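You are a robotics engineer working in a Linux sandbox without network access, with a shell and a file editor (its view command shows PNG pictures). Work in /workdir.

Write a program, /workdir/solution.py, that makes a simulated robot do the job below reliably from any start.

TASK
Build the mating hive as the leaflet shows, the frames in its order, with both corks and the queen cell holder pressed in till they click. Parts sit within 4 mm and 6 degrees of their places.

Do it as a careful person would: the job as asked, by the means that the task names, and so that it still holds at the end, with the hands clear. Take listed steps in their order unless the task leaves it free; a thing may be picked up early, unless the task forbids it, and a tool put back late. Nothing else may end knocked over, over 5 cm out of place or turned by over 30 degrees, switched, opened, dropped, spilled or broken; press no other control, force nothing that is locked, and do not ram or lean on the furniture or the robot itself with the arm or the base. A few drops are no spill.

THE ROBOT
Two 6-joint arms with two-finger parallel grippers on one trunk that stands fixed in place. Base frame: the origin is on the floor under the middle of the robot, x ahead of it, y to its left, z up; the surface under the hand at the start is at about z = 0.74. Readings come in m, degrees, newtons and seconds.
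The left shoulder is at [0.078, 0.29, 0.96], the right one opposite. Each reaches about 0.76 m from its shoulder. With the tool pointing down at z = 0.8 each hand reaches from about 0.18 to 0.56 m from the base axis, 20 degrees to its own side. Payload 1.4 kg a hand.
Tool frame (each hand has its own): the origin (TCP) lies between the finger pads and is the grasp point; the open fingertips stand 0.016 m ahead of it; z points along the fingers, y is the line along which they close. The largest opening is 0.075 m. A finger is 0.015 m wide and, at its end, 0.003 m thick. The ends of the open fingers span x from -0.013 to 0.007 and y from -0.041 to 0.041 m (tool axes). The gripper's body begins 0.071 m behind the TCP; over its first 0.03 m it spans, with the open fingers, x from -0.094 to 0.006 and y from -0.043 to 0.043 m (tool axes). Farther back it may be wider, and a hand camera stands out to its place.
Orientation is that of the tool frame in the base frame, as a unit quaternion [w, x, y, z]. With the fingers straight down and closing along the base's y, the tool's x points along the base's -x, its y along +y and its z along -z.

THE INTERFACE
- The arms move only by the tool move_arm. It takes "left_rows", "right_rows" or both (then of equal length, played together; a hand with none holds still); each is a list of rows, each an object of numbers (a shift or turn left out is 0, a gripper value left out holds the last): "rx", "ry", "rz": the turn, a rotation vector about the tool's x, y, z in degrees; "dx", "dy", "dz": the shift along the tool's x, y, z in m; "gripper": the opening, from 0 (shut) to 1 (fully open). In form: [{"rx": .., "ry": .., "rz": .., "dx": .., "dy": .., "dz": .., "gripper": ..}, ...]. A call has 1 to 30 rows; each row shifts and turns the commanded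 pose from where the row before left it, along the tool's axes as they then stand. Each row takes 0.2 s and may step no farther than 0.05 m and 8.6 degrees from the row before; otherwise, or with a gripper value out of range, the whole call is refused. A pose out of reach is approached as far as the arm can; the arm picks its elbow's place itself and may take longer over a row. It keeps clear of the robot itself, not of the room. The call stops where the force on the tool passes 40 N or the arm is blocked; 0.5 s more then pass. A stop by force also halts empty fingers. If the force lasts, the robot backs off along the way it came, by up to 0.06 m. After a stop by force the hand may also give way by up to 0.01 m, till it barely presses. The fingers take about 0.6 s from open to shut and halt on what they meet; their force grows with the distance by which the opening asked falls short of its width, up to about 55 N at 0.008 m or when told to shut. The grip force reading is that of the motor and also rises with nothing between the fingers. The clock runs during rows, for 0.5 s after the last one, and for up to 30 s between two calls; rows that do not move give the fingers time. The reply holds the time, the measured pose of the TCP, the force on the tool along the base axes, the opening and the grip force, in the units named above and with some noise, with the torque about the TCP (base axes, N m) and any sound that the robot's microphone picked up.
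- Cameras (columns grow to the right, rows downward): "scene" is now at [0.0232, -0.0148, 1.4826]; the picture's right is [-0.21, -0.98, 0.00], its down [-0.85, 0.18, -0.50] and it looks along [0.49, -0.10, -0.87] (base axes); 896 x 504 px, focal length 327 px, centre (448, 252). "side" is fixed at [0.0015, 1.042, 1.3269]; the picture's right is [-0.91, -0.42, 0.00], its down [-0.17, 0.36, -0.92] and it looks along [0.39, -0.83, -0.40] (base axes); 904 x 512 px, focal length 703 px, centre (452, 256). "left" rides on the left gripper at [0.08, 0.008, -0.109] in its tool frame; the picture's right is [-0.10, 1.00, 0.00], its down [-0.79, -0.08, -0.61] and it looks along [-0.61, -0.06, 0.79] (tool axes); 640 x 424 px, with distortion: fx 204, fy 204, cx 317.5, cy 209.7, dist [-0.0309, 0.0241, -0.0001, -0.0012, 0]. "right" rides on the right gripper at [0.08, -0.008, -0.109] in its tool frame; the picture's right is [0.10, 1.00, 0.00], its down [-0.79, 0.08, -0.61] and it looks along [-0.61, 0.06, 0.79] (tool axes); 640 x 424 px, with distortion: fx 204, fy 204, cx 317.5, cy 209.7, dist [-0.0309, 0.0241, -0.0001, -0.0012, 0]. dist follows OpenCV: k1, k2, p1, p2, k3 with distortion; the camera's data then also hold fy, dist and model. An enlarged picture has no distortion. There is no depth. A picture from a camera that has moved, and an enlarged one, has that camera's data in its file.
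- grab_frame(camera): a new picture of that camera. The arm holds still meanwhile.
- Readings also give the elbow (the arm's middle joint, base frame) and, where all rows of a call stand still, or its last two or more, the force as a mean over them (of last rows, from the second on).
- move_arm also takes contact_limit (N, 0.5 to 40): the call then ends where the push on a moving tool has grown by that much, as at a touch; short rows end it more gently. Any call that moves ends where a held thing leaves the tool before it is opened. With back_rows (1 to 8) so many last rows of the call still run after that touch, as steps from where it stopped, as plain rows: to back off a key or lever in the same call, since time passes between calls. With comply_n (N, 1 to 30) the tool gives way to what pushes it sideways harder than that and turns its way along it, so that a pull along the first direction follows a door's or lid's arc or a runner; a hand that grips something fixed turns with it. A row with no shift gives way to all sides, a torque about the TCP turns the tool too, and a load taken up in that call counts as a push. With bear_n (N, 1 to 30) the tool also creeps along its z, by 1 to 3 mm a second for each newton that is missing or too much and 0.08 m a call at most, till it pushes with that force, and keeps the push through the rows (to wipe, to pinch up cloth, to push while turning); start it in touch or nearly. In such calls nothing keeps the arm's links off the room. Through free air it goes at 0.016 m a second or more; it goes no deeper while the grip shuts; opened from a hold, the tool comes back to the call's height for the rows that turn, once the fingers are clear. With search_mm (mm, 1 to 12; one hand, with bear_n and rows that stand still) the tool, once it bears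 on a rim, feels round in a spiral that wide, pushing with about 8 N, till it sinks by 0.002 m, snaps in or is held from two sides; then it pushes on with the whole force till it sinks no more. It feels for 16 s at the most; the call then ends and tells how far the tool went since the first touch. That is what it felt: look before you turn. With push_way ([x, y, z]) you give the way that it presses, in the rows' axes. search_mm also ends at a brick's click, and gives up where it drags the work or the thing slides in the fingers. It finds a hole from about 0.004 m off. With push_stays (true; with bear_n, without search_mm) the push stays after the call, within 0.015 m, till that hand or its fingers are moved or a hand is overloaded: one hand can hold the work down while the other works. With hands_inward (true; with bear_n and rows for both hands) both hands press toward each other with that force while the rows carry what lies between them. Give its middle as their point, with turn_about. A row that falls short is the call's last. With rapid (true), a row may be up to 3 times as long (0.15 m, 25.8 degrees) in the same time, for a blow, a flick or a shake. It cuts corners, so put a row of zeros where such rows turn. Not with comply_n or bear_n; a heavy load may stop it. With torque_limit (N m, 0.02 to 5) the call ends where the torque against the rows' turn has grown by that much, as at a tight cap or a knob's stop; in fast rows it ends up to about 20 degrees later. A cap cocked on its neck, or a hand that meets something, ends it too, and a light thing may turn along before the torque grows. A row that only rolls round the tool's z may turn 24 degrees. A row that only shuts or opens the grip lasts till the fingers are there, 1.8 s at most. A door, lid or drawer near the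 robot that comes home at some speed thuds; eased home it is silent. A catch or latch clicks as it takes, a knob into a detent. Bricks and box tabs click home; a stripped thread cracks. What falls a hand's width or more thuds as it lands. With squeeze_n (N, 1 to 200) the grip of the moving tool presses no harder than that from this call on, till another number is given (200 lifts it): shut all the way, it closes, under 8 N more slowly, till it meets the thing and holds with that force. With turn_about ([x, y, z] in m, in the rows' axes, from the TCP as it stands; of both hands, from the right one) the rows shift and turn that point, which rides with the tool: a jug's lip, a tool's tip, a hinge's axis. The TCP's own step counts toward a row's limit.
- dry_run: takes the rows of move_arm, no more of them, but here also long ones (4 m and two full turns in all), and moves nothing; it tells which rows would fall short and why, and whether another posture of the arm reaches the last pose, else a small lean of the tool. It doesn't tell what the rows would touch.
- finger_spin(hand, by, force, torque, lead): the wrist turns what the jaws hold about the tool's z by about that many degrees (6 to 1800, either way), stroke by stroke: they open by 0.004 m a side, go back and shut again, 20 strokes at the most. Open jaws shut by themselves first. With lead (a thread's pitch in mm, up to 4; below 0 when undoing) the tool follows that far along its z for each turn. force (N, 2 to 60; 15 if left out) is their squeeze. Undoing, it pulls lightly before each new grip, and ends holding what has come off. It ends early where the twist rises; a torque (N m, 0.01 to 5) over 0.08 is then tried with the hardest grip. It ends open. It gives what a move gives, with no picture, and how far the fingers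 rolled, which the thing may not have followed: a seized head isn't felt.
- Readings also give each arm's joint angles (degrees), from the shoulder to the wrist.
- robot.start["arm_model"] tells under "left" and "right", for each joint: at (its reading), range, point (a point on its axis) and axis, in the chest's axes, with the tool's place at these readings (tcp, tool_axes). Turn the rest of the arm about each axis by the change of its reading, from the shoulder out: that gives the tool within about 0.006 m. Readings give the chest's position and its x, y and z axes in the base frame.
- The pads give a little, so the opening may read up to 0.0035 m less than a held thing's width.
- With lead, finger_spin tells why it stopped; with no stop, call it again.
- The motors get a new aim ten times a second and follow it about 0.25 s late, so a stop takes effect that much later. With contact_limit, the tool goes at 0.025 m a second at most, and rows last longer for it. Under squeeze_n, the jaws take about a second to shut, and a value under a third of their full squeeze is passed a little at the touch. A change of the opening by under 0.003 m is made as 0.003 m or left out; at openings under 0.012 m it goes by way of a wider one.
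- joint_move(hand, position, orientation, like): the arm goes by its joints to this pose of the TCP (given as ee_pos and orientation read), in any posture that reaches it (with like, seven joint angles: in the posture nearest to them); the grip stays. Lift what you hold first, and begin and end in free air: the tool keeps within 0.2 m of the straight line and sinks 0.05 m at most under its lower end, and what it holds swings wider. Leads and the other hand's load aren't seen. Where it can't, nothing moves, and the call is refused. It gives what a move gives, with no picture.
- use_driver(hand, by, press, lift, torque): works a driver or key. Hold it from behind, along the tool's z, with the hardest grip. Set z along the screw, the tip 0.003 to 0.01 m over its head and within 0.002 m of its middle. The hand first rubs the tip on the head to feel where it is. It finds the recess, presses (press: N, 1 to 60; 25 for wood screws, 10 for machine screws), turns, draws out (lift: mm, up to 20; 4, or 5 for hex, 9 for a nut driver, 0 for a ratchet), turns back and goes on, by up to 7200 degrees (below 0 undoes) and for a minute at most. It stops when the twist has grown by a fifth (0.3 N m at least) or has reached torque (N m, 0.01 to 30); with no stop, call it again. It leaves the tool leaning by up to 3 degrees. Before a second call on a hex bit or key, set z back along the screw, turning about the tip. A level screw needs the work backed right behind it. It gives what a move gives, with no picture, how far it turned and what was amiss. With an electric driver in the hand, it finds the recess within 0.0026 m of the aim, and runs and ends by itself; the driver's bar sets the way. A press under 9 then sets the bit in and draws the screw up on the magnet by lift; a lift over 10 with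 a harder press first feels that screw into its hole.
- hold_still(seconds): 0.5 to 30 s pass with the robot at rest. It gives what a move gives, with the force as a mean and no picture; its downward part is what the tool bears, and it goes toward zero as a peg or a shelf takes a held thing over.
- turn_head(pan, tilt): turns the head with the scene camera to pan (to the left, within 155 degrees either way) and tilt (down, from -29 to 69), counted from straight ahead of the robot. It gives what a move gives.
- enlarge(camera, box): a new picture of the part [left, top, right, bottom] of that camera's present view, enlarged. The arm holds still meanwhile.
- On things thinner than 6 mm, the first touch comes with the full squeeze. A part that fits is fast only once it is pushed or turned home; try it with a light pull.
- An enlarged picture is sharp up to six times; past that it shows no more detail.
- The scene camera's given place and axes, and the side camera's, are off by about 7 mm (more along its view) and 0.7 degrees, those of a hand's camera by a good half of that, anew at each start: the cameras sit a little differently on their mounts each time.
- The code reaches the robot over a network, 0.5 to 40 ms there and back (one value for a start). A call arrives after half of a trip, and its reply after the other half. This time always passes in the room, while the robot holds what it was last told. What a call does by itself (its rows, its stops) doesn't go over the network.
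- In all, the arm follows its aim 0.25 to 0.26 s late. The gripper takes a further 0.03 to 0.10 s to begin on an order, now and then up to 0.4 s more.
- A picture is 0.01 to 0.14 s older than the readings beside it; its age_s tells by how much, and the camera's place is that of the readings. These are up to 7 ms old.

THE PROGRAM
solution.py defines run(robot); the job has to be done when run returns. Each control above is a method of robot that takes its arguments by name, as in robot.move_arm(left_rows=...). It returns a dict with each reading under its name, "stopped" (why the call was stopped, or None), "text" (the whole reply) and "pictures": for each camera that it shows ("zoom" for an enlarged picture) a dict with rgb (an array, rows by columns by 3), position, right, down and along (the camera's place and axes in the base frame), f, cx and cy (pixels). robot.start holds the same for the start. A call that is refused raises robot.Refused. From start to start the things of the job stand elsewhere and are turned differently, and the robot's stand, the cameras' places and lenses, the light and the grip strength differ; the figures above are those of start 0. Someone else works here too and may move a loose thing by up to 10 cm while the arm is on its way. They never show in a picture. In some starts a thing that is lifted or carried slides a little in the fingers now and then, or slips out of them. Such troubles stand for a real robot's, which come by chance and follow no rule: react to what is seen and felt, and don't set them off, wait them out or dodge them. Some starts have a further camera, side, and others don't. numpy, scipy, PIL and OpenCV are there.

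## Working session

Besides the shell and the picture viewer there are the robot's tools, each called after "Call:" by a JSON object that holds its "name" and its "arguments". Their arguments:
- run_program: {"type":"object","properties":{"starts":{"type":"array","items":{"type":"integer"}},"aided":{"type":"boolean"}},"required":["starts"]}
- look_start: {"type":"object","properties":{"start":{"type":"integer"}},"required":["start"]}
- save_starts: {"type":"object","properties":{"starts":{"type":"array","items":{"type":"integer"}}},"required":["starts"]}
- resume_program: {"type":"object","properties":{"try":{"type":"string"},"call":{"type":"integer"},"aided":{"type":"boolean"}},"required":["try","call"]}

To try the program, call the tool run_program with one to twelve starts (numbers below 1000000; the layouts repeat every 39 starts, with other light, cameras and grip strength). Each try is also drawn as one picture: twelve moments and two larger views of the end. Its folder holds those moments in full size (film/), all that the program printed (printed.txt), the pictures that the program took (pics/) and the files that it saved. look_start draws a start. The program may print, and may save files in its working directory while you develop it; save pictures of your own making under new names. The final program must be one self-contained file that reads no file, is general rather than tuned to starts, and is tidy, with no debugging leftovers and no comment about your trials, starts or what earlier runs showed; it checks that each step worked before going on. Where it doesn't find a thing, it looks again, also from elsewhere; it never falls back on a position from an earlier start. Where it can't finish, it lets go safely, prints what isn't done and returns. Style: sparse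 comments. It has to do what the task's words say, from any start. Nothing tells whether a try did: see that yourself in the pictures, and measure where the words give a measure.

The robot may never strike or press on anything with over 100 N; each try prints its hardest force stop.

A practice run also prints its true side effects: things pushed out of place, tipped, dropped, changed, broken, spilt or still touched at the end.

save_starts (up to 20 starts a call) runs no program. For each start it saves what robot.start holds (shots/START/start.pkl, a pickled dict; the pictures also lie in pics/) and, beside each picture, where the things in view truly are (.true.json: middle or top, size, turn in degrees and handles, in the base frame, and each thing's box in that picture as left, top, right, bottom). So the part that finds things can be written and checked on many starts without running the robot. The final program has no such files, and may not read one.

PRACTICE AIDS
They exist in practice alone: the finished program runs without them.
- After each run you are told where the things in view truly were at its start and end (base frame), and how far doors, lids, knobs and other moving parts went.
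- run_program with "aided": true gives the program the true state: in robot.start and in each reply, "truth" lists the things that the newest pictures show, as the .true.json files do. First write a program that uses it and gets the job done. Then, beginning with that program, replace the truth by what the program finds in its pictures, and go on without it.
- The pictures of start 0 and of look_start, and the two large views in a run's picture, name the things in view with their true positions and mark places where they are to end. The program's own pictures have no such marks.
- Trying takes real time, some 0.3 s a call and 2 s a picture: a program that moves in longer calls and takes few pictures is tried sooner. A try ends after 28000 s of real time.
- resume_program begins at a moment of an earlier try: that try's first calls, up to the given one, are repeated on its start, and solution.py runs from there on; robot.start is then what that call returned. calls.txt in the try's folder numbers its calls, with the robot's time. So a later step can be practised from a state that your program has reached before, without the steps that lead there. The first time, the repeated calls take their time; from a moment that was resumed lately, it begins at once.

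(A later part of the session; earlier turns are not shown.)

View /tmp/m.jpg

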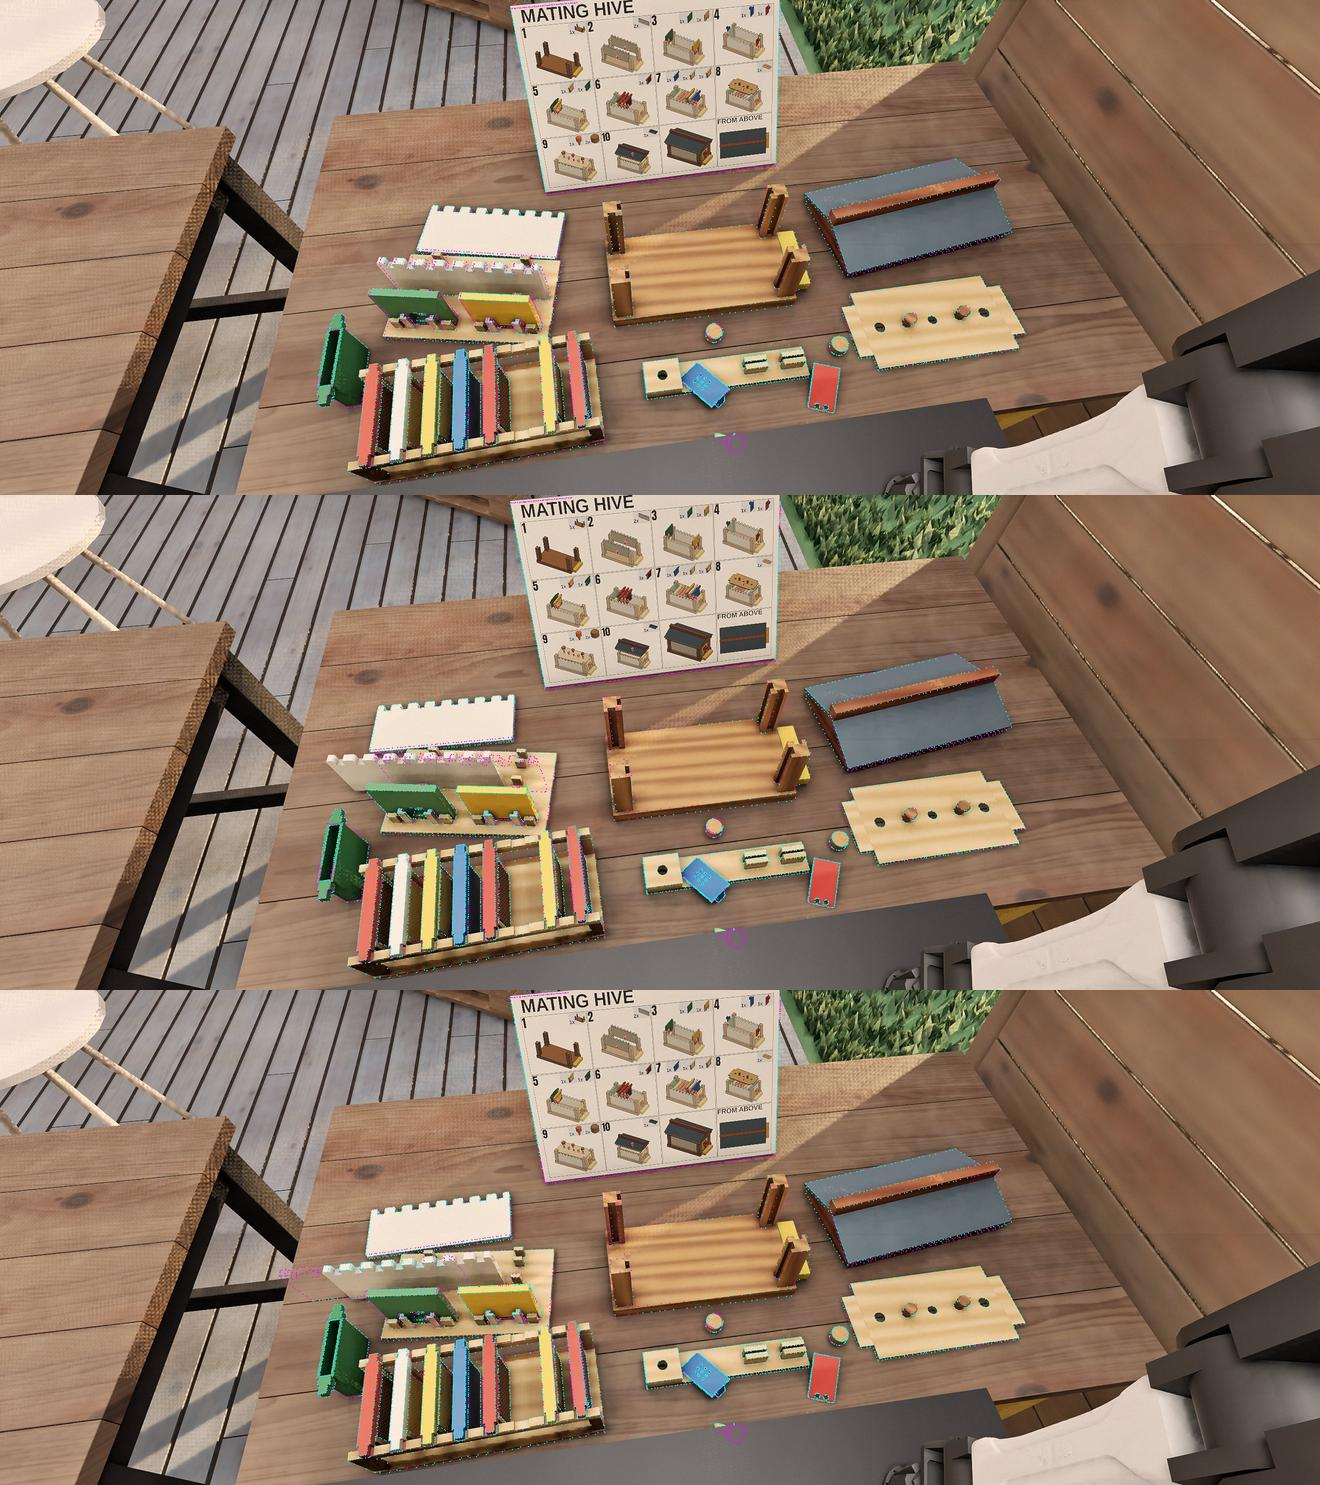

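```bash
cd /workdir; ls; ls runs | tail -15; wc -l src/*
```

```text
b0.pkl
b1.pkl
bp.py
build.py
ck
cw
dev.py
dev2.py
dims.py
e1.py
e10.py
e11.py
e12.py
e2.py
e3.py
e4.py
e5.py
e6.py
e7.py
e8.py
e9.py
ed.py
kv.pkl
lg.sh
log.txt
mont.py
par.sh
pics
runs
shots
solution.py
src
src_old
src_old10
src_old2
src_old3
src_old4
src_old5
src_old6
src_old7
src_old8
src_old9
start0
t_21.py
t_21b.py
t_all.py
t_allsum.py
t_b2.py
t_bench.py
t_bundle.py
t_c1.py
t_c2.py
t_c3.py
t_c4.py
t_c5.py
t_c6.py
t_c7.py
t_col.py
t_col2.py
t_cork.py
t_cork0.py
t_dbg.py
t_dbg2.py
t_dim.py
t_dry.py
t_e.py
t_ease.py
t_find.py
t_fing.py
t_fing2.py
t_fitdim.py
t_gap.py
t_grip.py
t_h1.py
t_h2.py
t_h3.py
t_h4.py
t_held.py
t_hive.py
t_hole.py
t_jump.py
t_k1.py
t_k2.py
t_k3.py
t_kin.py
t_l1.py
t_leaf.py
t_leaf2.py
t_log.py
t_look.py
t_map.py
t_mos.py
t_o.py
t_odds.py
t_plan.py
t_plat.py
t_r1.py
t_rack.py
t_rel.py
t_rep.py
t_repsum.py
t_roof.py
t_slide.py
t_small.py
t_st.py
t_stat.py
t_tmp.py
t_world.py
t_zoom.py
v
variants.py
w0.pkl
worlds.pkl
ws
x1.py
x2.py
x3.py
x4.py
x5.py
x6.py
x_common.py
x_survey.py
z_debug.py
021_start69
021_start70
022_start3
023_start103
023_start40
023_start41
023_start42
023_start50
023_start55
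023_start57
023_start58
023_start71
023_start73
023_start76
023_start77
   206 src/a_kin.py
   126 src/b_solid.py
   121 src/c_shapes.py
   324 src/d_see.py
   190 src/e_find.py
   276 src/f_world.py
   165 src/g_hand.py
   422 src/h_plan.py
   220 src/i_arm.py
   388 src/j_job.py
   379 src/k_build.py
  2817 total
```

```bash
cd /workdir; cat src/j_job.py
```

```text
# ---------------------------------------------------------------- moving and looking

class Hands:
    """The two arms in the world of things."""

    def __init__(self, robot):
        self.robot, self.world, self.tried = robot, World(), collections.Counter()
        self.attempt, self.head, self.homes, self.stale = None, None, {}, False
        self.arms = [Arm(robot, hand) for hand in HANDS]
        self.arms[0].other, self.arms[1].other = self.arms[::-1]

    def room(self, but=()):
        return self.world.room([arm.load for arm in self.arms] + list(but))

    def go(self, arm, q, shake=0.0):
        other = arm.other
        nodes = route(arm, self.room(), arm.q, q, arm.width, arm.carried(), balls(other, other.q, other.width, other.carried()))
        arm.follow(nodes[1:], shake)

    def reach(self, arm, T, shake=0.0):
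        q, spare = arm.solve(T)
        if spare[0] < -4:
            raise Snag('out of reach of the %s arm' % arm.hand)
        self.go(arm, q[0], shake)

    def park(self, arm):
        if arm.load is None and np.abs(arm.q - PARKED).max() > 5:
            self.go(arm, PARKED)

    def overview(self, pan=-8, tilt=57):
        for arm in self.arms:
            self.park(arm)
        self.robot.turn_head(pan=pan, tilt=tilt)
        view = mosaic([self.robot.enlarge(camera='scene', box=[left, top, left + 304, top + 171])['pictures']['zoom']
                       for top in (84, 249) for left in (0, 296, 592)])
        view.T, self.head = view.told @ self.world.level, view.told
        return view

    def review(self):
        self.world.review(self.overview())
        self.stale = False

    def oversee(self, arm):
        """Sets the hive right against a load that hides it from the hand, by a look from the head."""
        world, hive, part = self.world, self.world['hive'], arm.load
        view = enlarged(self.robot, 'scene', self.head, np.vstack([hive.corners, part.corners]))
        view.T = view.told @ world.level
        for k in (1, 3):
            load, *kin = seen = [Thing(t.name, t.shape, t.T) for t in [part] + world.family(hive)]
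            unknowns = [Unknown(kin, hive.centre, leeway((3, 3, 0), (0, 0, 1))),
                        Unknown([load], load.centre, leeway((4 * k, 4 * k, 0.7), (0.15, 0.15, 1.2 * k)))]
            shares = fit([view], seen, gripper(arm.T, arm.width), unknowns, 700, tries=3)
            if shares.pop(load)[0] > 0.55 and merit_of(shares) > 0.45:
                return world.move(hive, upright(part.T @ inv(load.T) @ kin[0].T, hive.T[2, 3]))

    def vantage(self, arm, part, T):
        """A pose well clear of everything, from which the hand sees a part that it is to grip at T."""
        back, up = np.array(list(itertools.product((45, 60, 80, 105), (0, 20, 45, 75, 110)))).T
        Ts = np.array([shifted(T @ at(0, 0, -b), Z * u * MM) for b, u in zip(back, up)])
        q, spare = arm.solve(Ts)
        room, other = self.room(), arm.other
        near = apart(*balls(arm, q, arm.width), *balls(other, other.q, other.width, other.carried()))
        cost = (np.hypot(back, up) + 100 * ~self.room([part]).shows(eyes_of(Ts), T[:3, 3]) + 80 * ~room.clear(arm, q, arm.width, 3)
                + 200 * ~room.clear(arm, q, arm.width, 2) + 80 * (near < 0.02) + 20 * (7 - spare).clip(0) + 1000 * (spare < 1))
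        return Ts[cost.argmin()] if cost.min() < 500 else T @ at(0, 0, -STAND_OFF)

    @staticmethod
    def focus(arm, part, T):
        corners = np.vstack([part.corners, carry(T, part.shape.corners)])
        tips = carry(arm.T, np.array([(0, 40, 16), (0, -40, 16), (20, 0, 50)]) * MM)
        return np.vstack([corners[(corners - arm.T[:3, 3]) @ arm.T[:3, 0] > -0.04], tips])

    def look(self, arm, pts, target=None, ways=None):
        """Looks at some points and corrects the arms, the load and the things. Returns how well each thing fits."""
        view, world, other = arm.picture(pts), self.world, arm.other
        own, others = arm.body(), other.body()
        fixed = [t for t in world.known([arm.load, other.load]) if t.name != 'leaflet']
        near = [t for t in fixed if np.linalg.norm(t.centre - pts.mean(0)) < t.shape.radius + 0.5 * np.linalg.norm(np.ptp(pts, axis=0)) + 0.2]
        scene = Scene(view, near + own + others + [world['leaflet'], world.platform])
        before = [(t, t.T) for t in fixed + own + others]
        eye, surprise = scene.seek(near, [view] + own, arm.T[:3, 3], arm.ways(arm.q), 200)
        unknowns = [eye] + [Unknown(world.family(b), b.centre, slack(b) / 2) for b in near if b.base is None and b is not target]
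        if target is not None and target is other.load:
            unknowns.append(scene.seek([target], others, other.T[:3, 3], np.hstack([other.ways(other.q), leeway(3, 1)]))[0])
        elif target is not None:
            for u in unknowns:
                u.leave(target)
            ways = slack(target) if ways is None else ways
            kin = [t for t in world.family(target) if t not in own] if target.base is None else [target]
            scene.seek(kin, kin, target.centre, ways)
            unknowns.append(Unknown(kin, target.centre, ways / 2))
        shares = scene.match(near + [target] * (target is not None and target not in near), unknowns, wide=False)

        # A big correction that rests on one thing alone rather tells that this thing has been moved.
        support = [sum(share * n for t, (share, n) in shares.items() if (t.base or t) is base) for base in near]
        if gap(arm.T, own[2].T)[0] > 0.013 and surprise ** 2 * eye.x @ eye.x > 25 and max(support) > 0.8 * sum(support):
            shares, surprise, self.stale = {t: (0, n) for t, (_, n) in shares.items()}, 1.4, True
        if merit_of(shares) < 0.25 and shares.get(target, [0])[0] < 0.4:
            view.T, eye.doubt = arm.T @ arm.eye, eye.ways @ eye.ways.T
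            for thing, T in before:
                thing.T = T
        arm.doubt = arm.doubt * surprise ** 2
        if arm.load is not None and arm.load.sure:
            shares.update(self.find_load(arm, scene, own[2].T))
        if target is not None and target is other.load:
            other.learn(other.q, others[2].T, unknowns[-1].doubt)
        arm.learn(arm.q, own[2].T, eye.doubt)
        arm.update()
        other.update()
        return shares

    @staticmethod
    def find_load(arm, scene, tool):
        """Finds how the load sits in the fingers, and searches more widely if it seems to have slid or swung."""
        part = arm.load
        G = squared(part.name, arm.G, arm.hold)

        def fitted(slip):
            part.T = tool @ slip @ inv(G)
            ways = leeway((1.5, 0.4, 1.5), (0.7, 3, 0.7), tool) if part.name in PRESSED else leeway((3, 0.4, 3), (0.7, 4, 0.7), tool)
            ways = np.hstack([ways, leeway(0, (0, 0, 3 * (part.name in ROUND)), part.T)])
            shares = scene.match([part], [scene.seek([part], [part], tool[:3, 3], ways, 700)[0]], 700, False)
            return merit_of(shares), part.T, shares

        best = fitted(np.eye(4))
        if part.name not in PRESSED and (best[0] < 0.45 or gap(inv(best[1]) @ tool, G)[0] > 2.5 * MM):
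            slips = [at(x * s, 0, z * s) for x, z in ((5, 0), (0, 5)) for s in BOTH]
            swung = best[0] < 0.45 and (part.name in WEIGHT or arm.source[0] and arm.source[0].name == 'hive')
            slips += [at(0, 0, 8) @ turn(Y, a * s) @ at(0, 0, -8) for a in (15, 30, 45, 60) for s in BOTH if swung]
            rival = max(map(fitted, slips), key=lambda r: r[0])
            best = rival if rival[0] > max(best[0] + 0.02, 0.5) else best
        part.T, arm.G = best[1], inv(best[1]) @ tool
        return best[2]

    def calibrate(self, arm):
        self.park(arm.other)
        x, side = self.world['hive'].T[0, 3], SIDE[arm.hand]
        down = turn(Y, 180)
        arm.grip(0.075)
        for k, T in enumerate((pose((0.5 * x + 0.09, 0.2 * side, 1.0), down),
                               pose((x - 0.12, -0.08 + 0.2 * side, 0.98), turn(Z, -45 * side) @ turn(Y, -15) @ down),
                               pose((x - 0.1, -0.08 + 0.16 * side, 0.97), turn(Z, 10 * side) @ turn(Y, -25) @ down))):
            self.reach(arm, T)
            if k == 0:
                arm.find_fingers()
            self.look(arm, carry(arm.T, [(0.08, 0.3, 0.2), (0.08, -0.3, 0.2), (0, 0, 0.016)]))


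# ---------------------------------------------------------------- taking and setting

# The crown board goes down between the posts one corner after the other: height over the posts, roll, pitch and offsets.
CORNER_BY_CORNER = ((4, 0, 0, 0, 0), (10, 4.9, 2, 3, 3), (2.75, 4.9, 2, 3, 3), (2.75, 4.9, 2, 3, -3), (-0.75, 0, 2, 3, -2.5),
                    (-0.75, 0, 2, -3.5, 3), (-3.75, 4.9, 1.45, -3, 2.5), (-3.75, 4.9, 1.45, -3, -3), (-8.5, 0, 0.8, -2, -2), (-12, 0, 0, 0, 0))

# The other way round in which a part looks much the same from afar.
TWINS = {'cork': at(0, 0, 20.8) @ turn(X, 180), 'vent wall': turn(Z, 180), 'entrance wall': turn(Z, 180)}


class Handler(Hands):
    def see_part(self, arm, part, least, first=False):
        """Corrects a part's pose by sight. Boards are seen edge-on from close by, so only the first look tells how they are turned."""
        ways = slack(part)
        if not first and part.name in BOARDS:
            ways = ways[:, ~ways[3:].any(0)]
        share, n = self.look(arm, self.focus(arm, part, part.T), part, ways)[part]
        if first and part.name in TWINS and part.base is None and part is not arm.other.load:
            twin = Thing(part.name, part.shape, part.T @ TWINS[part.name])
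            hiders = self.world.known([part]) + arm.body()
            other, m = fit([arm.view], [twin], hiders, [Unknown([twin], twin.centre, ways)], tries=2)[twin]
            if (other - 0.5) * m > (share - 0.5) * n + 10 * part.T[2, 2] and abs(part.T[2, 2]) > 0.95:
                part.T, share, n = twin.T, other, m
        if share < least and n >= 20 or not part.sure and share < 0.55:
            part.sure = part is arm.other.load
            raise Snag('the %s is not where it was' % part.name)
        part.sure = True

    def sight(self, arm, part, hold):
        """Brings the open hand near a part and looks. Tells whether the part lies as it was thought to."""
        before, arm.opening, self.attempt = part.T, hold.opening, (arm, part.name, hold.G)
        arm.grip(hold.opening)
        self.reach(arm, self.vantage(arm, part, part.T @ hold.A))
        plain = part.name in ('roof', 'crown board') and len(arm.mishaps[part.name]) < 2
        self.see_part(arm, part, 0.65 if plain else 0.45, True)
        shift, angle = gap(before @ hold.G, part.T @ hold.G)
        return shift < 6 * MM and angle < 6

    def close_on(self, arm, part, hold):
        """Brings the open fingers round a part by sight and shuts them. Returns the tool's pose in the part's frame."""
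        def wanted(back=0):
            return part.T @ hold.A @ at(0, 0, -back)

        self.reach(arm, wanted(STAND_OFF), 0.5)
        self.see_part(arm, part, 0.3)
        room = min((hold.opening - hold.width) / 2, 7 * MM)
        if abs((inv(wanted()) @ arm.T)[1, 3]) > 0.4 * room or room < 4 * MM:
            arm.glide(wanted(0.8 * STAND_OFF), shake=0.5)
            self.see_part(arm, part, 0.3)
        for _ in range(3):
            arm.glide(wanted())
            self.see_part(arm, part, 0.2)
            if gap(arm.T, wanted())[0] < 2.5 * MM or arm.force[2] > 20:
                break
        if gap(arm.T, wanted())[0] > 6 * MM:
            raise Snag('the fingers do not get round the %s' % part.name)
        G = inv(part.T) @ arm.T
        arm.grip(*np.arange(hold.opening - 8 * MM, hold.width + 6 * MM, -8 * MM), hold.width + 2 * MM, hold.width - 3 * MM, 0, 0)
        return G

    def take(self, arm, part, hold):
        G = hold.G @ inv(hold.A) @ self.close_on(arm, part, hold)
        if not -5 * MM < arm.width - hold.width < 4 * MM:
            raise Snag('the fingers missed the %s' % part.name)
        arm.load, arm.G, arm.hold, arm.clicked, arm.bias = part, squared(part.name, G, hold), hold, False, 0.0

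    def see_load(self, arm, T=None, target=None, ways=None):
        """Checks by sight that the load is still held as planned. Tells whether the thing that it is to go to is in its place."""
        part = arm.load
        shares = self.look(arm, self.focus(arm, part, part.T if T is None else T), target, ways)
        share, n = shares[part]
        if share < 0.25 and n >= 30 and arm.width < arm.hold.width - 2 * MM:
            arm.lost = True
            raise Snag('the %s is not in the hand' % part.name)
        shift, angle = gap(arm.G, arm.hold.G)
        if shift > 7 * MM or angle > 8 and part.name not in ROUND:
            arm.hold = Holds(squared(part.name, arm.G, arm.hold), arm.hold.width, arm.hold.opening, 0)
            raise Snag('the %s has slid in the fingers' % part.name)
        kin = {t: shares[t] for t in self.world.family(target) if t in shares} if target else {}
        return sum(n for _, n in kin.values()) < 40 or merit_of(kin) > 0.3

    def pick(self, arm, part, hold):
        way = way_out(part)
        self.take(arm, part, hold)
        arm.source, part.base = (part.base, part.T), None
        arm.glide(shifted(arm.T, way[-1]))
        self.see_load(arm)

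    def let_go(self, arm):
        hold = arm.hold
        arm.glide(arm.T)
        arm.load, arm.opening = None, hold.opening
        arm.grip(hold.width + 2 * MM, hold.opening)
        arm.back_off()

    def hand_over(self, arm, plan):
        part, taker = arm.load, plan.taker
        self.reach(arm, plan.S @ arm.G)
        self.see_load(arm)
        self.sight(taker, part, plan.take)
        self.take(taker, part, plan.take)
        taker.source = arm.source
        self.let_go(arm)
        self.park(arm)
        self.see_load(taker)

    def lower(self, arm, S):
        part = arm.load
        arm.glide(shifted(S, 0.006 * Z) @ arm.G)
        arm.glide(shifted(S, -0.004 * Z) @ arm.G, 0.002)
        self.let_go(arm)
        part.T, part.sure = S, False

    def set_down(self, arm, S):
        part = arm.load
        self.reach(arm, shifted(S, 0.03 * Z) @ arm.G)
        self.see_load(arm, S)
        self.lower(arm, S)
        part.sure = self.look(arm, self.focus(arm, part, S), part)[part][0] > 0.55

    def insert(self, arm, parent, local, seat):
        """Brings the load over its place, feels it into its guides and lowers it to local, from where it settles on its seat."""
        part = arm.load
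        name, gate = part.name, GATE.get(part.name, DEPTH[part.name])
        lean, sink = 1.2 * ('slide' in name), 11 if name == 'roof' else 8 if name in PRESSED else 6

        def place(height=0.0, x=0.0, y=0.0):
            return parent.T @ local @ at(x + arm.bias, y, height)

        def see():
            if not self.see_load(arm, place(), parent):
                raise Snag('the hive is not where it was')
            if name == 'roof' and np.abs(part.off(place())).max() < 70:
                self.oversee(arm)

        def above():
            heights = part.off(place())[:, 2]
            return heights.mean() - 0.4 if name in PRESSED else heights.max()

        def follow(path):
            arm.play(list(arm.solve(np.array(path) @ arm.G)[0]))

        def wiggle(heights, size, lean):
            twist = np.degrees((size - 2) * MM / max(part.shape.radius, 0.06))
            path = [place(h, size * np.sin(k * 0.41), lean + size * np.sin(k * np.pi / 3)) @ turn(Z, twist * np.sin(k * 0.7))
                    for k, h in enumerate(heights)]
            follow(path + [place(heights[-1], 0, lean)])

        def tilt_in(s):
            stops = [place(gate + h, s * x, s * y) @ turn(X, s * roll) @ turn(Y, -s * pitch) for h, roll, pitch, x, y in CORNER_BY_CORNER]
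            follow([blend(a, b, k / 4) for a, b in zip(stops, stops[1:]) for k in (1, 2, 3, 4)])

        # The feeder is thick and goes down next to the posts, so it keeps away from them at first.
        clear = 4 * np.sign(inv(local)[1, 3]) if name == 'feeder' else 0
        hovers = [place(DEPTH[name] + h, 0, clear - 8 * lean) @ arm.G for h in (25, 17, 10)] + [shifted(place(), way_in(name)[-1]) @ arm.G]
        spare = arm.solve(hovers)[1].clip(max=7)
        if spare.max() < 2:
            raise Snag('the place of the %s is out of reach' % name)
        hover = hovers[spare.argmax()]
        for T in [shifted(hover, (-0.13, 0, 0.01))] * (name == 'roof') + [hover]:
            self.reach(arm, T, 0.4)
            see()
        arm.source = self.world['hive'], place()
        if gate < DEPTH[name]:
            arm.glide(place(DEPTH[name] + 6, 0, clear) @ arm.G)
        if clear:
            arm.glide(place(gate + 16, 0, clear) @ arm.G)
        for attempt in range(6 if name in BOARDS else 4):
            for _ in range(3):
                arm.glide(place(gate + 4, 0, -2 * lean) @ arm.G, shake=0.5)
                see()
                if above() > gate + 16:
                    raise Snag('the %s is caught on its way in' % name)
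                if np.abs(part.off(place(gate + 4, 0, -2 * lean))[:, :2]).max() < 2:
                    break
            if name == 'crown board' and attempt % 2 == 0:
                tilt_in((1 - attempt) * -np.sign(arm.G[0, 3]))
            else:
                wiggle(np.maximum(gate + 3 - np.arange(22 + 6 * min(attempt, 2)), gate - sink), 2.0 + 0.9 * min(attempt, 3), lean)
            see()
            if above() < gate - 2 or arm.clicked and name in PRESSED:
                break

            # A board that has landed on one end is too far out on that side.
            drop = -(inv(place()) @ part.T)[2, 0] * 2 * part.shape.high[0] / MM
            if name in BOARDS and abs(drop) > 1.5:
                arm.bias = np.clip(arm.bias + np.sign(drop) * (3 if attempt < 3 else 2), -8, 8)
        else:
            raise Snag('the %s does not go in' % name)

        # A roof that is set on one eave first draws that eave up to the posts, so that the other one clears them.
        snug = 3 * np.sign(local[2, 1].round(2))
        for attempt in range(8 * (name not in PRESSED)):
            goal = max(above() - 25, -4)
            arm.glide(place(goal, 0, snug) @ arm.G, 0.005)
            if above() < 2.5:
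                break
            if goal < 0 or above() > goal + 6:
                see()
                if above() < 2.5 + attempt * (goal < 0):
                    break
                wiggle([max(above() - 6, -4)] * 15, 2, 0)
        self.let_go(arm)
        part.T = parent.T @ seat @ inv(place()) @ part.T
        self.confirm(arm, part, lambda: parent.T @ seat)

    def press(self, part, place):
        """Presses on a part that sits in its hole with the shut fingertips, till it clicks."""
        planner = Planner(self.arms, self.room([part]), part.name, [place], [0.03 * Z], None)
        plan = cheapest(planner.direct(arm, pushes(part.name)) for arm in self.arms)
        if not np.isfinite(plan.cost):
            raise Snag('no way to press the %s' % part.name)
        arm = plan.chain
        self.park(arm.other)
        self.reach(arm, shifted(place, 0.035 * Z) @ plan.hold.G)
        arm.grip(0)
        arm.clicked, arm.opening = False, 0
        for height in (0.015, 0.006):
            self.see_part(arm, part, 0.2)
            arm.glide(pose(part.T[:3, 3] + height * Z, place) @ plan.hold.G, shake=0.5)
        arm.bear(30)
        arm.glide(shifted(arm.T, 0.03 * Z))
        self.see_part(arm, part, 0.2)
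        self.tried[part] += 1
        part.home = arm.clicked or self.tried[part] > 1 and np.linalg.norm((part.T - place)[:3, 3]) < 2 * MM

    def confirm(self, arm, part, place):
        """Checks by sight that a part which was let go sits at its place."""
        doubt = 2 + np.abs(part.off(place())).max() / 3
        side, trust = (0.7, 0.85) if part.name in BOARDS else (doubt / 2, 0.6)
        part.T, part.base = blend(part.T, place(), trust), self.world['hive']
        lean, least = (2.5, 0.72) if part.name == 'roof' else (1, 0.3)
        share, n = self.look(arm, self.focus(arm, part, place()), part, leeway((side, side, doubt), (lean, lean, 0.5)))[part]
        if n >= 20 and (share < least or share > 0.55 and astray(part, place()) > 4):
            part.sure = share > 0.55
            raise Snag('the %s does not sit at its place' % part.name)
        if arm.clicked or part.name not in PRESSED:
            part.T, part.home = place(), True
```

```bash
cd /workdir; cat src/k_build.py
```

```text
# ---------------------------------------------------------------- getting at things

def beside(thing, part):
    return np.linalg.norm(carry(thing.T, outline(thing.name)) - part.centre, axis=1).min() < 0.1


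class Fetcher(Handler):
    def planner(self, part, place, step=None):
        room = self.world.room([part], step) if step else self.room([part])
        return Planner(self.arms, room, part.name, landings(part.name, place), way_in(part.name), self.world.top())

    def outlook(self, spots, weight):
        """The arm and pose from which the hand's camera sees the most of some weighted spots, and those that it sees."""
        room, options = self.room(), []
        for arm in self.arms:
            aims = spots[RNG.choice(len(spots), 600, p=weight / weight.sum())]
            Ts = np.array([tool_pose(aim, RNG.normal(0, 0.35, 3) - Z, RNG.normal(0, 1, 3)) @ at(-50, 0, -RNG.uniform(90, 230)) for aim in aims])
            q, spare = arm.solve(Ts)
            Ts, q = Ts[spare > 8], q[spare > 8]
            for T in Ts[room.clear(arm, q, arm.width, 3)][:80]:
                eye = eyes_of(T[None])[0]
                x, y, z = ((spots - eye) @ T[:3, :3]).T
                seen = (-0.5 * z < x) & (x < 0.2 * z) & (np.abs(y) < 0.6 * z) & (z < 0.42) & (eye[2] - spots[:, 2] > 0.7 * z)
                seen[seen] = room.shows(eye, spots[seen])
                options.append((weight @ seen, arm, T, seen))
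        if not any(o[0] for o in options):
            raise Snag('no place to look from')
        return max(options, key=lambda o: o[0])[1:]

    def scan(self, names):
        """Looks from close by for parts that are missing or doubtful. A doubtful find counts once a second look agrees with it."""
        world, hints = self.world, []
        spots, weight = world.nooks(np.array(self.robot.start['pictures']['scene']['position']))
        for _ in range(12):
            for thing in world.known():
                if thing.name in names and not thing.sure and thing.base is None and not any(np.linalg.norm(thing.centre - p) < 0.02 for p in hints):
                    weight += 50 * np.exp(-np.sum((spots - thing.centre)[:, :2] ** 2, 1) / 0.03 ** 2)
                    world.things.remove(thing)
                    hints.append(thing.centre)
            if not set(names) & set(world.missing()):
                return
            arm, T, seen = self.outlook(spots, weight)
            self.park(arm.other)
            self.reach(arm, T)
            self.look(arm, np.vstack([spots[seen], spots[seen] + 0.03 * Z, arm.T[:3, 3]]))
            world.search(arm.view, arm.body(), fallen=True, least=0.65)
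            weight[seen] *= 0.02

    def fetch(self, part, plan):
        """Takes a part in whatever way it can be had and sets it down where there is room."""
        def square():
            return any(abs(arm.width / MM + 0.8 - spot[2]) < 1.5 for spot in SPOTS[part.name])

        arm = plan.chain
        G = self.close_on(arm, part, plan.hold)
        width = arm.width
        if not square():
            arm.glide(shifted(arm.T, 0.007 * Z), shake=0.3)
        if arm.width < 1.5 * MM or not square() and width - arm.width > MM:
            raise Snag('the fingers have no sound hold of the %s' % part.name)
        arm.load, arm.G, arm.hold = part, G, Holds(G, arm.width, max(plan.hold.opening, arm.width + 0.01), 0)
        arm.source, arm.clicked, part.sure = (None, part.T), False, False
        arm.glide(shifted(arm.T, 0.03 * Z))
        self.reach(arm, shifted(plan.S, 0.03 * Z) @ G)
        self.look(arm, carry(arm.T, [(0.06, 0.12, 0.06), (0.06, -0.12, 0.06), (0, 0, 0)]))
        self.lower(arm, shifted(plan.S, 0.002 * Z))
        self.scan([part.name])

    def shove(self, thing, hardship, gain, site=None):
        """Drags or pushes a thing over the table, if that makes it less hard to deal with."""
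        plan = Slider(self.arms, self.world, thing).best(hardship, gain, -0.03 * X if site is None else (site - thing.T)[:3, 3])
        if not np.isfinite(plan.cost):
            return False
        arm, hold, first = plan.chain, plan.hold, thing.T
        self.park(arm.other)
        if not self.sight(arm, thing, hold):
            return True
        if plan.kind == 'drag':
            self.close_on(arm, thing, hold)
            end = shifted(plan.end, 3 * MM * Z)
            arm.glide(shifted(arm.T, 3 * MM * Z))
            arm.glide(end, 0.005)
            arm.glide(shifted(end, ((end - arm.T)[:3, 3] * (0.8, 0.8, 0)).clip(-0.01, 0.01)), 0.004)
            arm.glide(shifted(arm.T, -2 * MM * Z))
            arm.grip(hold.width + 2 * MM, hold.opening)
        else:
            back = -0.01 * unit((plan.end - first @ hold.A)[:3, 3])
            self.reach(arm, shifted(thing.T @ hold.A, back + 0.02 * Z))
            self.see_part(arm, thing, 0.3)
            arm.glide(shifted(thing.T @ hold.A, back))
            arm.glide(thing.T @ inv(first) @ plan.end, 0.004)
            arm.glide(shifted(arm.T, back + 0.01 * Z))
        self.world.move(thing, plan.S)
        arm.back_off()
        self.review()
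        return True

    def set_aside(self, part, step):
        """Brings a loose part to a spot where it is easy to take, also at a later step. Tells whether there was a way."""
        place = self.world.place(dict(STEPS)[part.name])
        planner = self.planner(part, place)
        picks = planner.picks(part.T, [0.03 * Z], rough_grips(part.name) if part.name in SMALL else None)
        plan = planner.aside(picks, part.T, self.planner(part, place, step))
        if not np.isfinite(plan.cost):
            return False
        self.park(plan.chain.other)
        if self.sight(plan.chain, part, plan.hold):
            if part.name in SMALL:
                self.fetch(part, plan)
            else:
                self.pick(plan.chain, part, plan.hold)
                self.set_down(plan.chain, plan.S)
        return True

    def blockers(self, part):
        """The loose parts without which a part would be much easier to take."""
        def least(*but):
            picks = Planner(self.arms, self.room([part, *but]), part.name, [], [], None).picks(part.T, [0.03 * Z])
            return min([h.cost[0] for h in picks.values() if len(h)] + [6])

        now = least()
        return [t for t in self.world.known([part, self.world['roof']])
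                if now > 3 and t.name in DEPTH and t.base is None and beside(t, part) and least(t) < now - 2.5]

    def free(self, part, place, step=None):
        """Does something to make a part easier to take. Tells whether there was anything to do."""
        if any(self.set_aside(other, step and other.name) for other in self.blockers(part)):
            return True
        if part.name in SMALL and self.set_aside(part, step):
            return True
        planner = self.planner(part, place)
        hardship = functools.partial(planner.hardship, holds=planner.ends() if part.name == 'roof' else None)
        return part.base is None and (self.shove(part, hardship, 1) or step is None and self.make_room(part, place))

    def shift(self, thing, hardship, gain, site=None):
        """Moves a thing so that it is less hard to deal with, but no farther from where it stood than is allowed, or than a site."""
        def bounded(S):
            return hardship(S) + [1000 * (shift > limit or angle > 20) for shift, angle in (gap(T, thing.stood) for T in S)]

        limit = 0.046 if site is None else max(0.046, gap(site, thing.stood)[0] + 0.005)
        return self.shove(thing, bounded, gain, site)

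    def shift_to(self, thing, site):
        ends = 0.14 * np.outer(BOTH, Y if thing.name == 'rack' else X)
        return self.shift(thing, lambda S: np.linalg.norm(placed(S, ends) - carry(site, ends), axis=(1, 2)) / MM, 12, site)

    def make_room(self, part, place):
        """Moves a thing that stands too close to a part: a little, or else for a while."""
        world, options = self.world, []
        for thing, far in itertools.product(world.known([part]), (0.041, 0.07, 0.095)):
            if thing.name in (HANDLES if far < 0.05 else FITTINGS) and beside(thing, part):
                now = thing.T
                sites = np.array([shifted(thing.stood @ turn(Z, yaw), far * turn(Z, way)[:3, 0]) for way in range(0, 360, 30) for yaw in (-16, -8, 0, 8, 16)])
                risk = Slider(self.arms, world, thing).risk(sites) + [gap(site, now)[1] / 10 for site in sites]
                for k in np.flatnonzero(risk < risk.min() + 9 + 100 * (far - 0.04)):
                    world.move(thing, sites[k])
                    ease = sum(np.exp(-h.cost / 3).sum() for h in self.planner(part, place).picks(part.T, [], rough_grips(part.name)).values())
                    options += [(risk[k] / 3 + 50 * far - np.log(ease), thing, sites[k])] if ease else []
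                world.move(thing, now)
        self.homes = self.homes or {t: t.stood for t in world.known() if t.name in FITTINGS}
        return any(self.shift_to(thing, site) for _, thing, site in sorted(options, key=lambda o: o[0])[:4])

    def put_back(self):
        """Drags the things that had to make room back to where they stood."""
        for _ in range(3):
            for thing, home in self.homes.items():
                shift, angle = gap(thing.T, home)
                thing.stood = home
                if shift > 0.044 or angle > 24:
                    self.shift_to(thing, home)

    def easy(self, part, place):
        x, y, z = carry(inv(self.world['hive'].T) @ part.T, outline(part.name)).T / MM
        if np.any((np.abs(x) < 152) & (np.abs(y) < 68) & (z > 20)):
            return False
        planner = self.planner(part, place, part.name)
        picks = planner.picks(part.T, way_out(part))
        return sum(np.sum(h.cost < 4) for h in picks.values()) > 3 and np.isfinite(planner.plan(picks).cost)

    def sort_out(self, up_to=1.0):
        """Moves the small parts that won't be easy to take when their turn comes. Returns those that stay hard."""
        stuck = []
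        for name, local in {name: local for name, local in STEPS if name in SMALL}.items():
            place = self.world.place(local)
            for _ in range(4):
                hard = [t for t in self.world.known() if t.name == name and t.centre[0] < up_to and not self.easy(t, place)]
                self.tried['sort', name] += bool(hard)
                if self.tried['sort', name] > 7 or not any(self.free(part, place, name) for part in hard):
                    stuck += hard
                    break
        return stuck

    def prepare(self):
        """Sees to it that the parts and their places can be got at, before the walls stand in the way."""
        world, x = self.world, self.world['hive'].stood[0, 3]
        self.scan(list(DEPTH))
        if x > 0.552 or any(t.centre[0] > x for t in self.sort_out()):
            world.site = shifted(world['hive'].stood, -0.042 * X)
            self.sort_out(x)
            for _ in range(4):
                if not self.shift_to(world['hive'], world.site):
                    break
            world.site = None
            self.sort_out()


# ---------------------------------------------------------------- the work

class Builder(Fetcher):
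    def begin(self):
        world = self.world
        for arm in self.arms:
            arm.glide(shifted(arm.T, Z * max(0, 1.0 - arm.T[2, 3])))
        for pan, tilt in ((-8, 57), (-16, 53), (2, 53)):
            view = self.overview(pan, tilt)
            world.survey(view)
            if all(world[name] for name in ('hive', 'stand', 'rack', 'roof', 'crown board')):
                break
        if not world['hive']:
            raise Snag('the hive is not to be seen')
        world.search(view)
        for arm in self.arms:
            self.calibrate(arm)

    def advance(self, part, parent, local):
        """Brings a part to its place, or some way towards it."""
        planner, seen = self.planner(part, parent.T @ local), parent.T
        arm = next((a for a in self.arms if a.load is part), None)
        there = part.base is self.world['hive'] and np.linalg.norm((part.T - parent.T @ local)[:2, 3]) < 4 * MM
        if there and part.name in PRESSED and part.T[2, 2] > 0.98:
            return self.press(part, parent.T @ local)
        plan = planner.plan(planner.picks(part.T, way_out(part)) if arm is None else {arm: arm.held()}, self.tried['detour', part])
        if arm is None and part.name not in SMALL and plan.cost > 14:
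            plan = cheapest([plan, planner.plan(planner.picks(part.T, way_out(part), rough_grips(part.name)))])
        if arm is None and part.name == 'roof' and part.base is None and 14 < plan.cost < np.inf and self.tried[part] < 2:
            self.tried[part] += 1
            if self.free(part, parent.T @ local):
                return
        if not np.isfinite(plan.cost):
            if arm is not None:
                return self.put_aside(arm)
            if any(planner.ends().values()):
                done = self.free(part, parent.T @ local)
            else:
                done = self.shift(self.world['hive'], lambda S: planner.hardship(S @ inv(self.world['hive'].T) @ parent.T @ local), 1)
            if not done:
                raise Snag('no way to get at the %s' % part.name)
            return
        if arm is None:
            arm = plan.chain
            self.park(arm.other)
            if not self.sight(arm, part, plan.hold):
                return
            part.home = there and any(astray(part, T) < 2.5 for T in alike(part.name, parent.T @ local))
            if part.home:
                return
            self.pick(arm, part, plan.hold)
        while plan.kind == 'hand over':
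            self.hand_over(arm, plan)
            arm, plan = plan.taker, plan.then
        if plan.kind == 'place':
            end = inv(seen) @ plan.S
            self.insert(arm, parent, end, min(alike(part.name, local), key=lambda T: gap(T, end)[1]))
        else:
            self.tried['detour', part] += 1
            self.set_down(arm, plan.S)

    def put_aside(self, arm):
        part = arm.load
        planner = self.planner(part, part.T)
        poses = [group[0].T for group in rests(part.name, True)]
        for T in poses + [part.T] if part.sure else [part.T] + poses:
            plan = planner.aside({arm: arm.held()}, T, planner)
            if np.isfinite(plan.cost):
                self.reach(arm, shifted(plan.S, 0.03 * Z) @ arm.G)
                return self.lower(arm, plan.S)
        raise Snag('no room to put the %s down' % part.name)

    def withdraw(self, arm):
        """Draws a hand, with what it holds, out from between the things."""
        part = arm.load
        if part is not None and (arm.lost or arm.width < arm.hold.width - 5 * MM):
            arm.load, part.sure, (part.base, part.T) = None, False, arm.source
        elif part is not None and part.name in PRESSED and arm.clicked:
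            (part.base, part.T), part.home = arm.source, True
            return self.let_go(arm)
        if arm.load is None and np.abs(arm.q - PARKED).max() > 5:
            arm.grip(max(arm.width, arm.opening))
            arm.back_off()
        elif arm.load is not None:
            lifts = [shifted(arm.T, Z * h * MM) for h in range(0, 140, 10)]
            q, spare = arm.solve(lifts)
            done = self.room().clear(arm, q, arm.width, 1, arm.carried()) | (np.r_[spare[1:], -9] < 0)
            if done.argmax():
                arm.glide(lifts[done.argmax()], 0.005)

    def recover(self):
        """Clears the hands away and takes stock."""
        for arm in sorted(self.arms, key=lambda a: a.load is not None):
            self.withdraw(arm)
            self.park(arm)
        holder = next((a for a in self.arms if a.load), None)
        if holder and holder.load.name in SMALL:
            self.tried['held', holder.load] += 1
            holder.load.sure &= self.tried['held', holder.load] % 4 > 0
        if holder and not holder.load.sure:
            self.put_aside(holder)
        elif holder:
            if self.see_load(holder, None, self.world['hive']) and not self.stale:
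                return
            self.go(holder, PARKED)
        self.review()

    def persist(self, action, *args):
        reason = None
        for _ in range(8):
            try:
                if reason:
                    self.recover()
                return action(*args)
            except (Snag, self.robot.Refused) as snag:
                reason = snag
                if self.attempt:
                    arm, name, G = self.attempt
                    arm.mishaps[name].append(G)
                self.attempt = None
        raise Snag(reason)

    def step(self, name, local):
        world, hive = self.world, self.world['hive']
        world.due = name, local
        parent, spot = world[PARENT.get(name, 'hive')], carry(hive.T @ local, 0 * Z)
        if parent is not hive:
            local = inv(dict(STEPS)[parent.name]) @ local
            if parent.name == 'crown board' and parent.T[:3, 0] @ hive.T[:3, 0] < 0:
                local = turn(Z, 180) @ local
        for _ in range(12):
            if self.stale:
                self.recover()
            if not any(a.load for a in self.arms) and not any(t.name == name and not t.home and (t.sure or t.base) for t in world.known()):
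                self.scan([name])
            parts = [a.load for a in self.arms if a.load] or [t for t in world.known() if t.name == name and not t.home]
            if not parts:
                raise Snag('the %s is not to be seen' % name)
            part = min(parts, key=lambda t: np.linalg.norm(t.centre - spot) + (t.base is not hive and not t.sure))
            self.advance(part, parent, local)
            if part.home:
                return
        raise Snag('the %s does not come within reach' % name)

    def finish(self):
        """Lets go of what is still held and takes the hands away."""
        for arm in sorted(self.arms, key=lambda a: a.load is not None):
            with contextlib.suppress(Snag, self.robot.Refused):
                if arm.load is not None:
                    self.withdraw(arm)
                if arm.load is not None:
                    self.put_aside(arm)
                self.park(arm)

    def build(self):
        left = list(STEPS)
        try:
            self.begin()
            with contextlib.suppress(Snag):
                self.persist(self.prepare)
            while left:
                self.persist(self.step, *left[0])
                left.pop(0)
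            self.persist(self.put_back)
        except (Snag, self.robot.Refused) as snag:
            print('Stopped: %s. Not in place: %s.' % (snag, ', '.join(name for name, _ in left) or 'a thing that had to make room'))
        self.finish()


def run(robot):
    Builder(robot).build()
```

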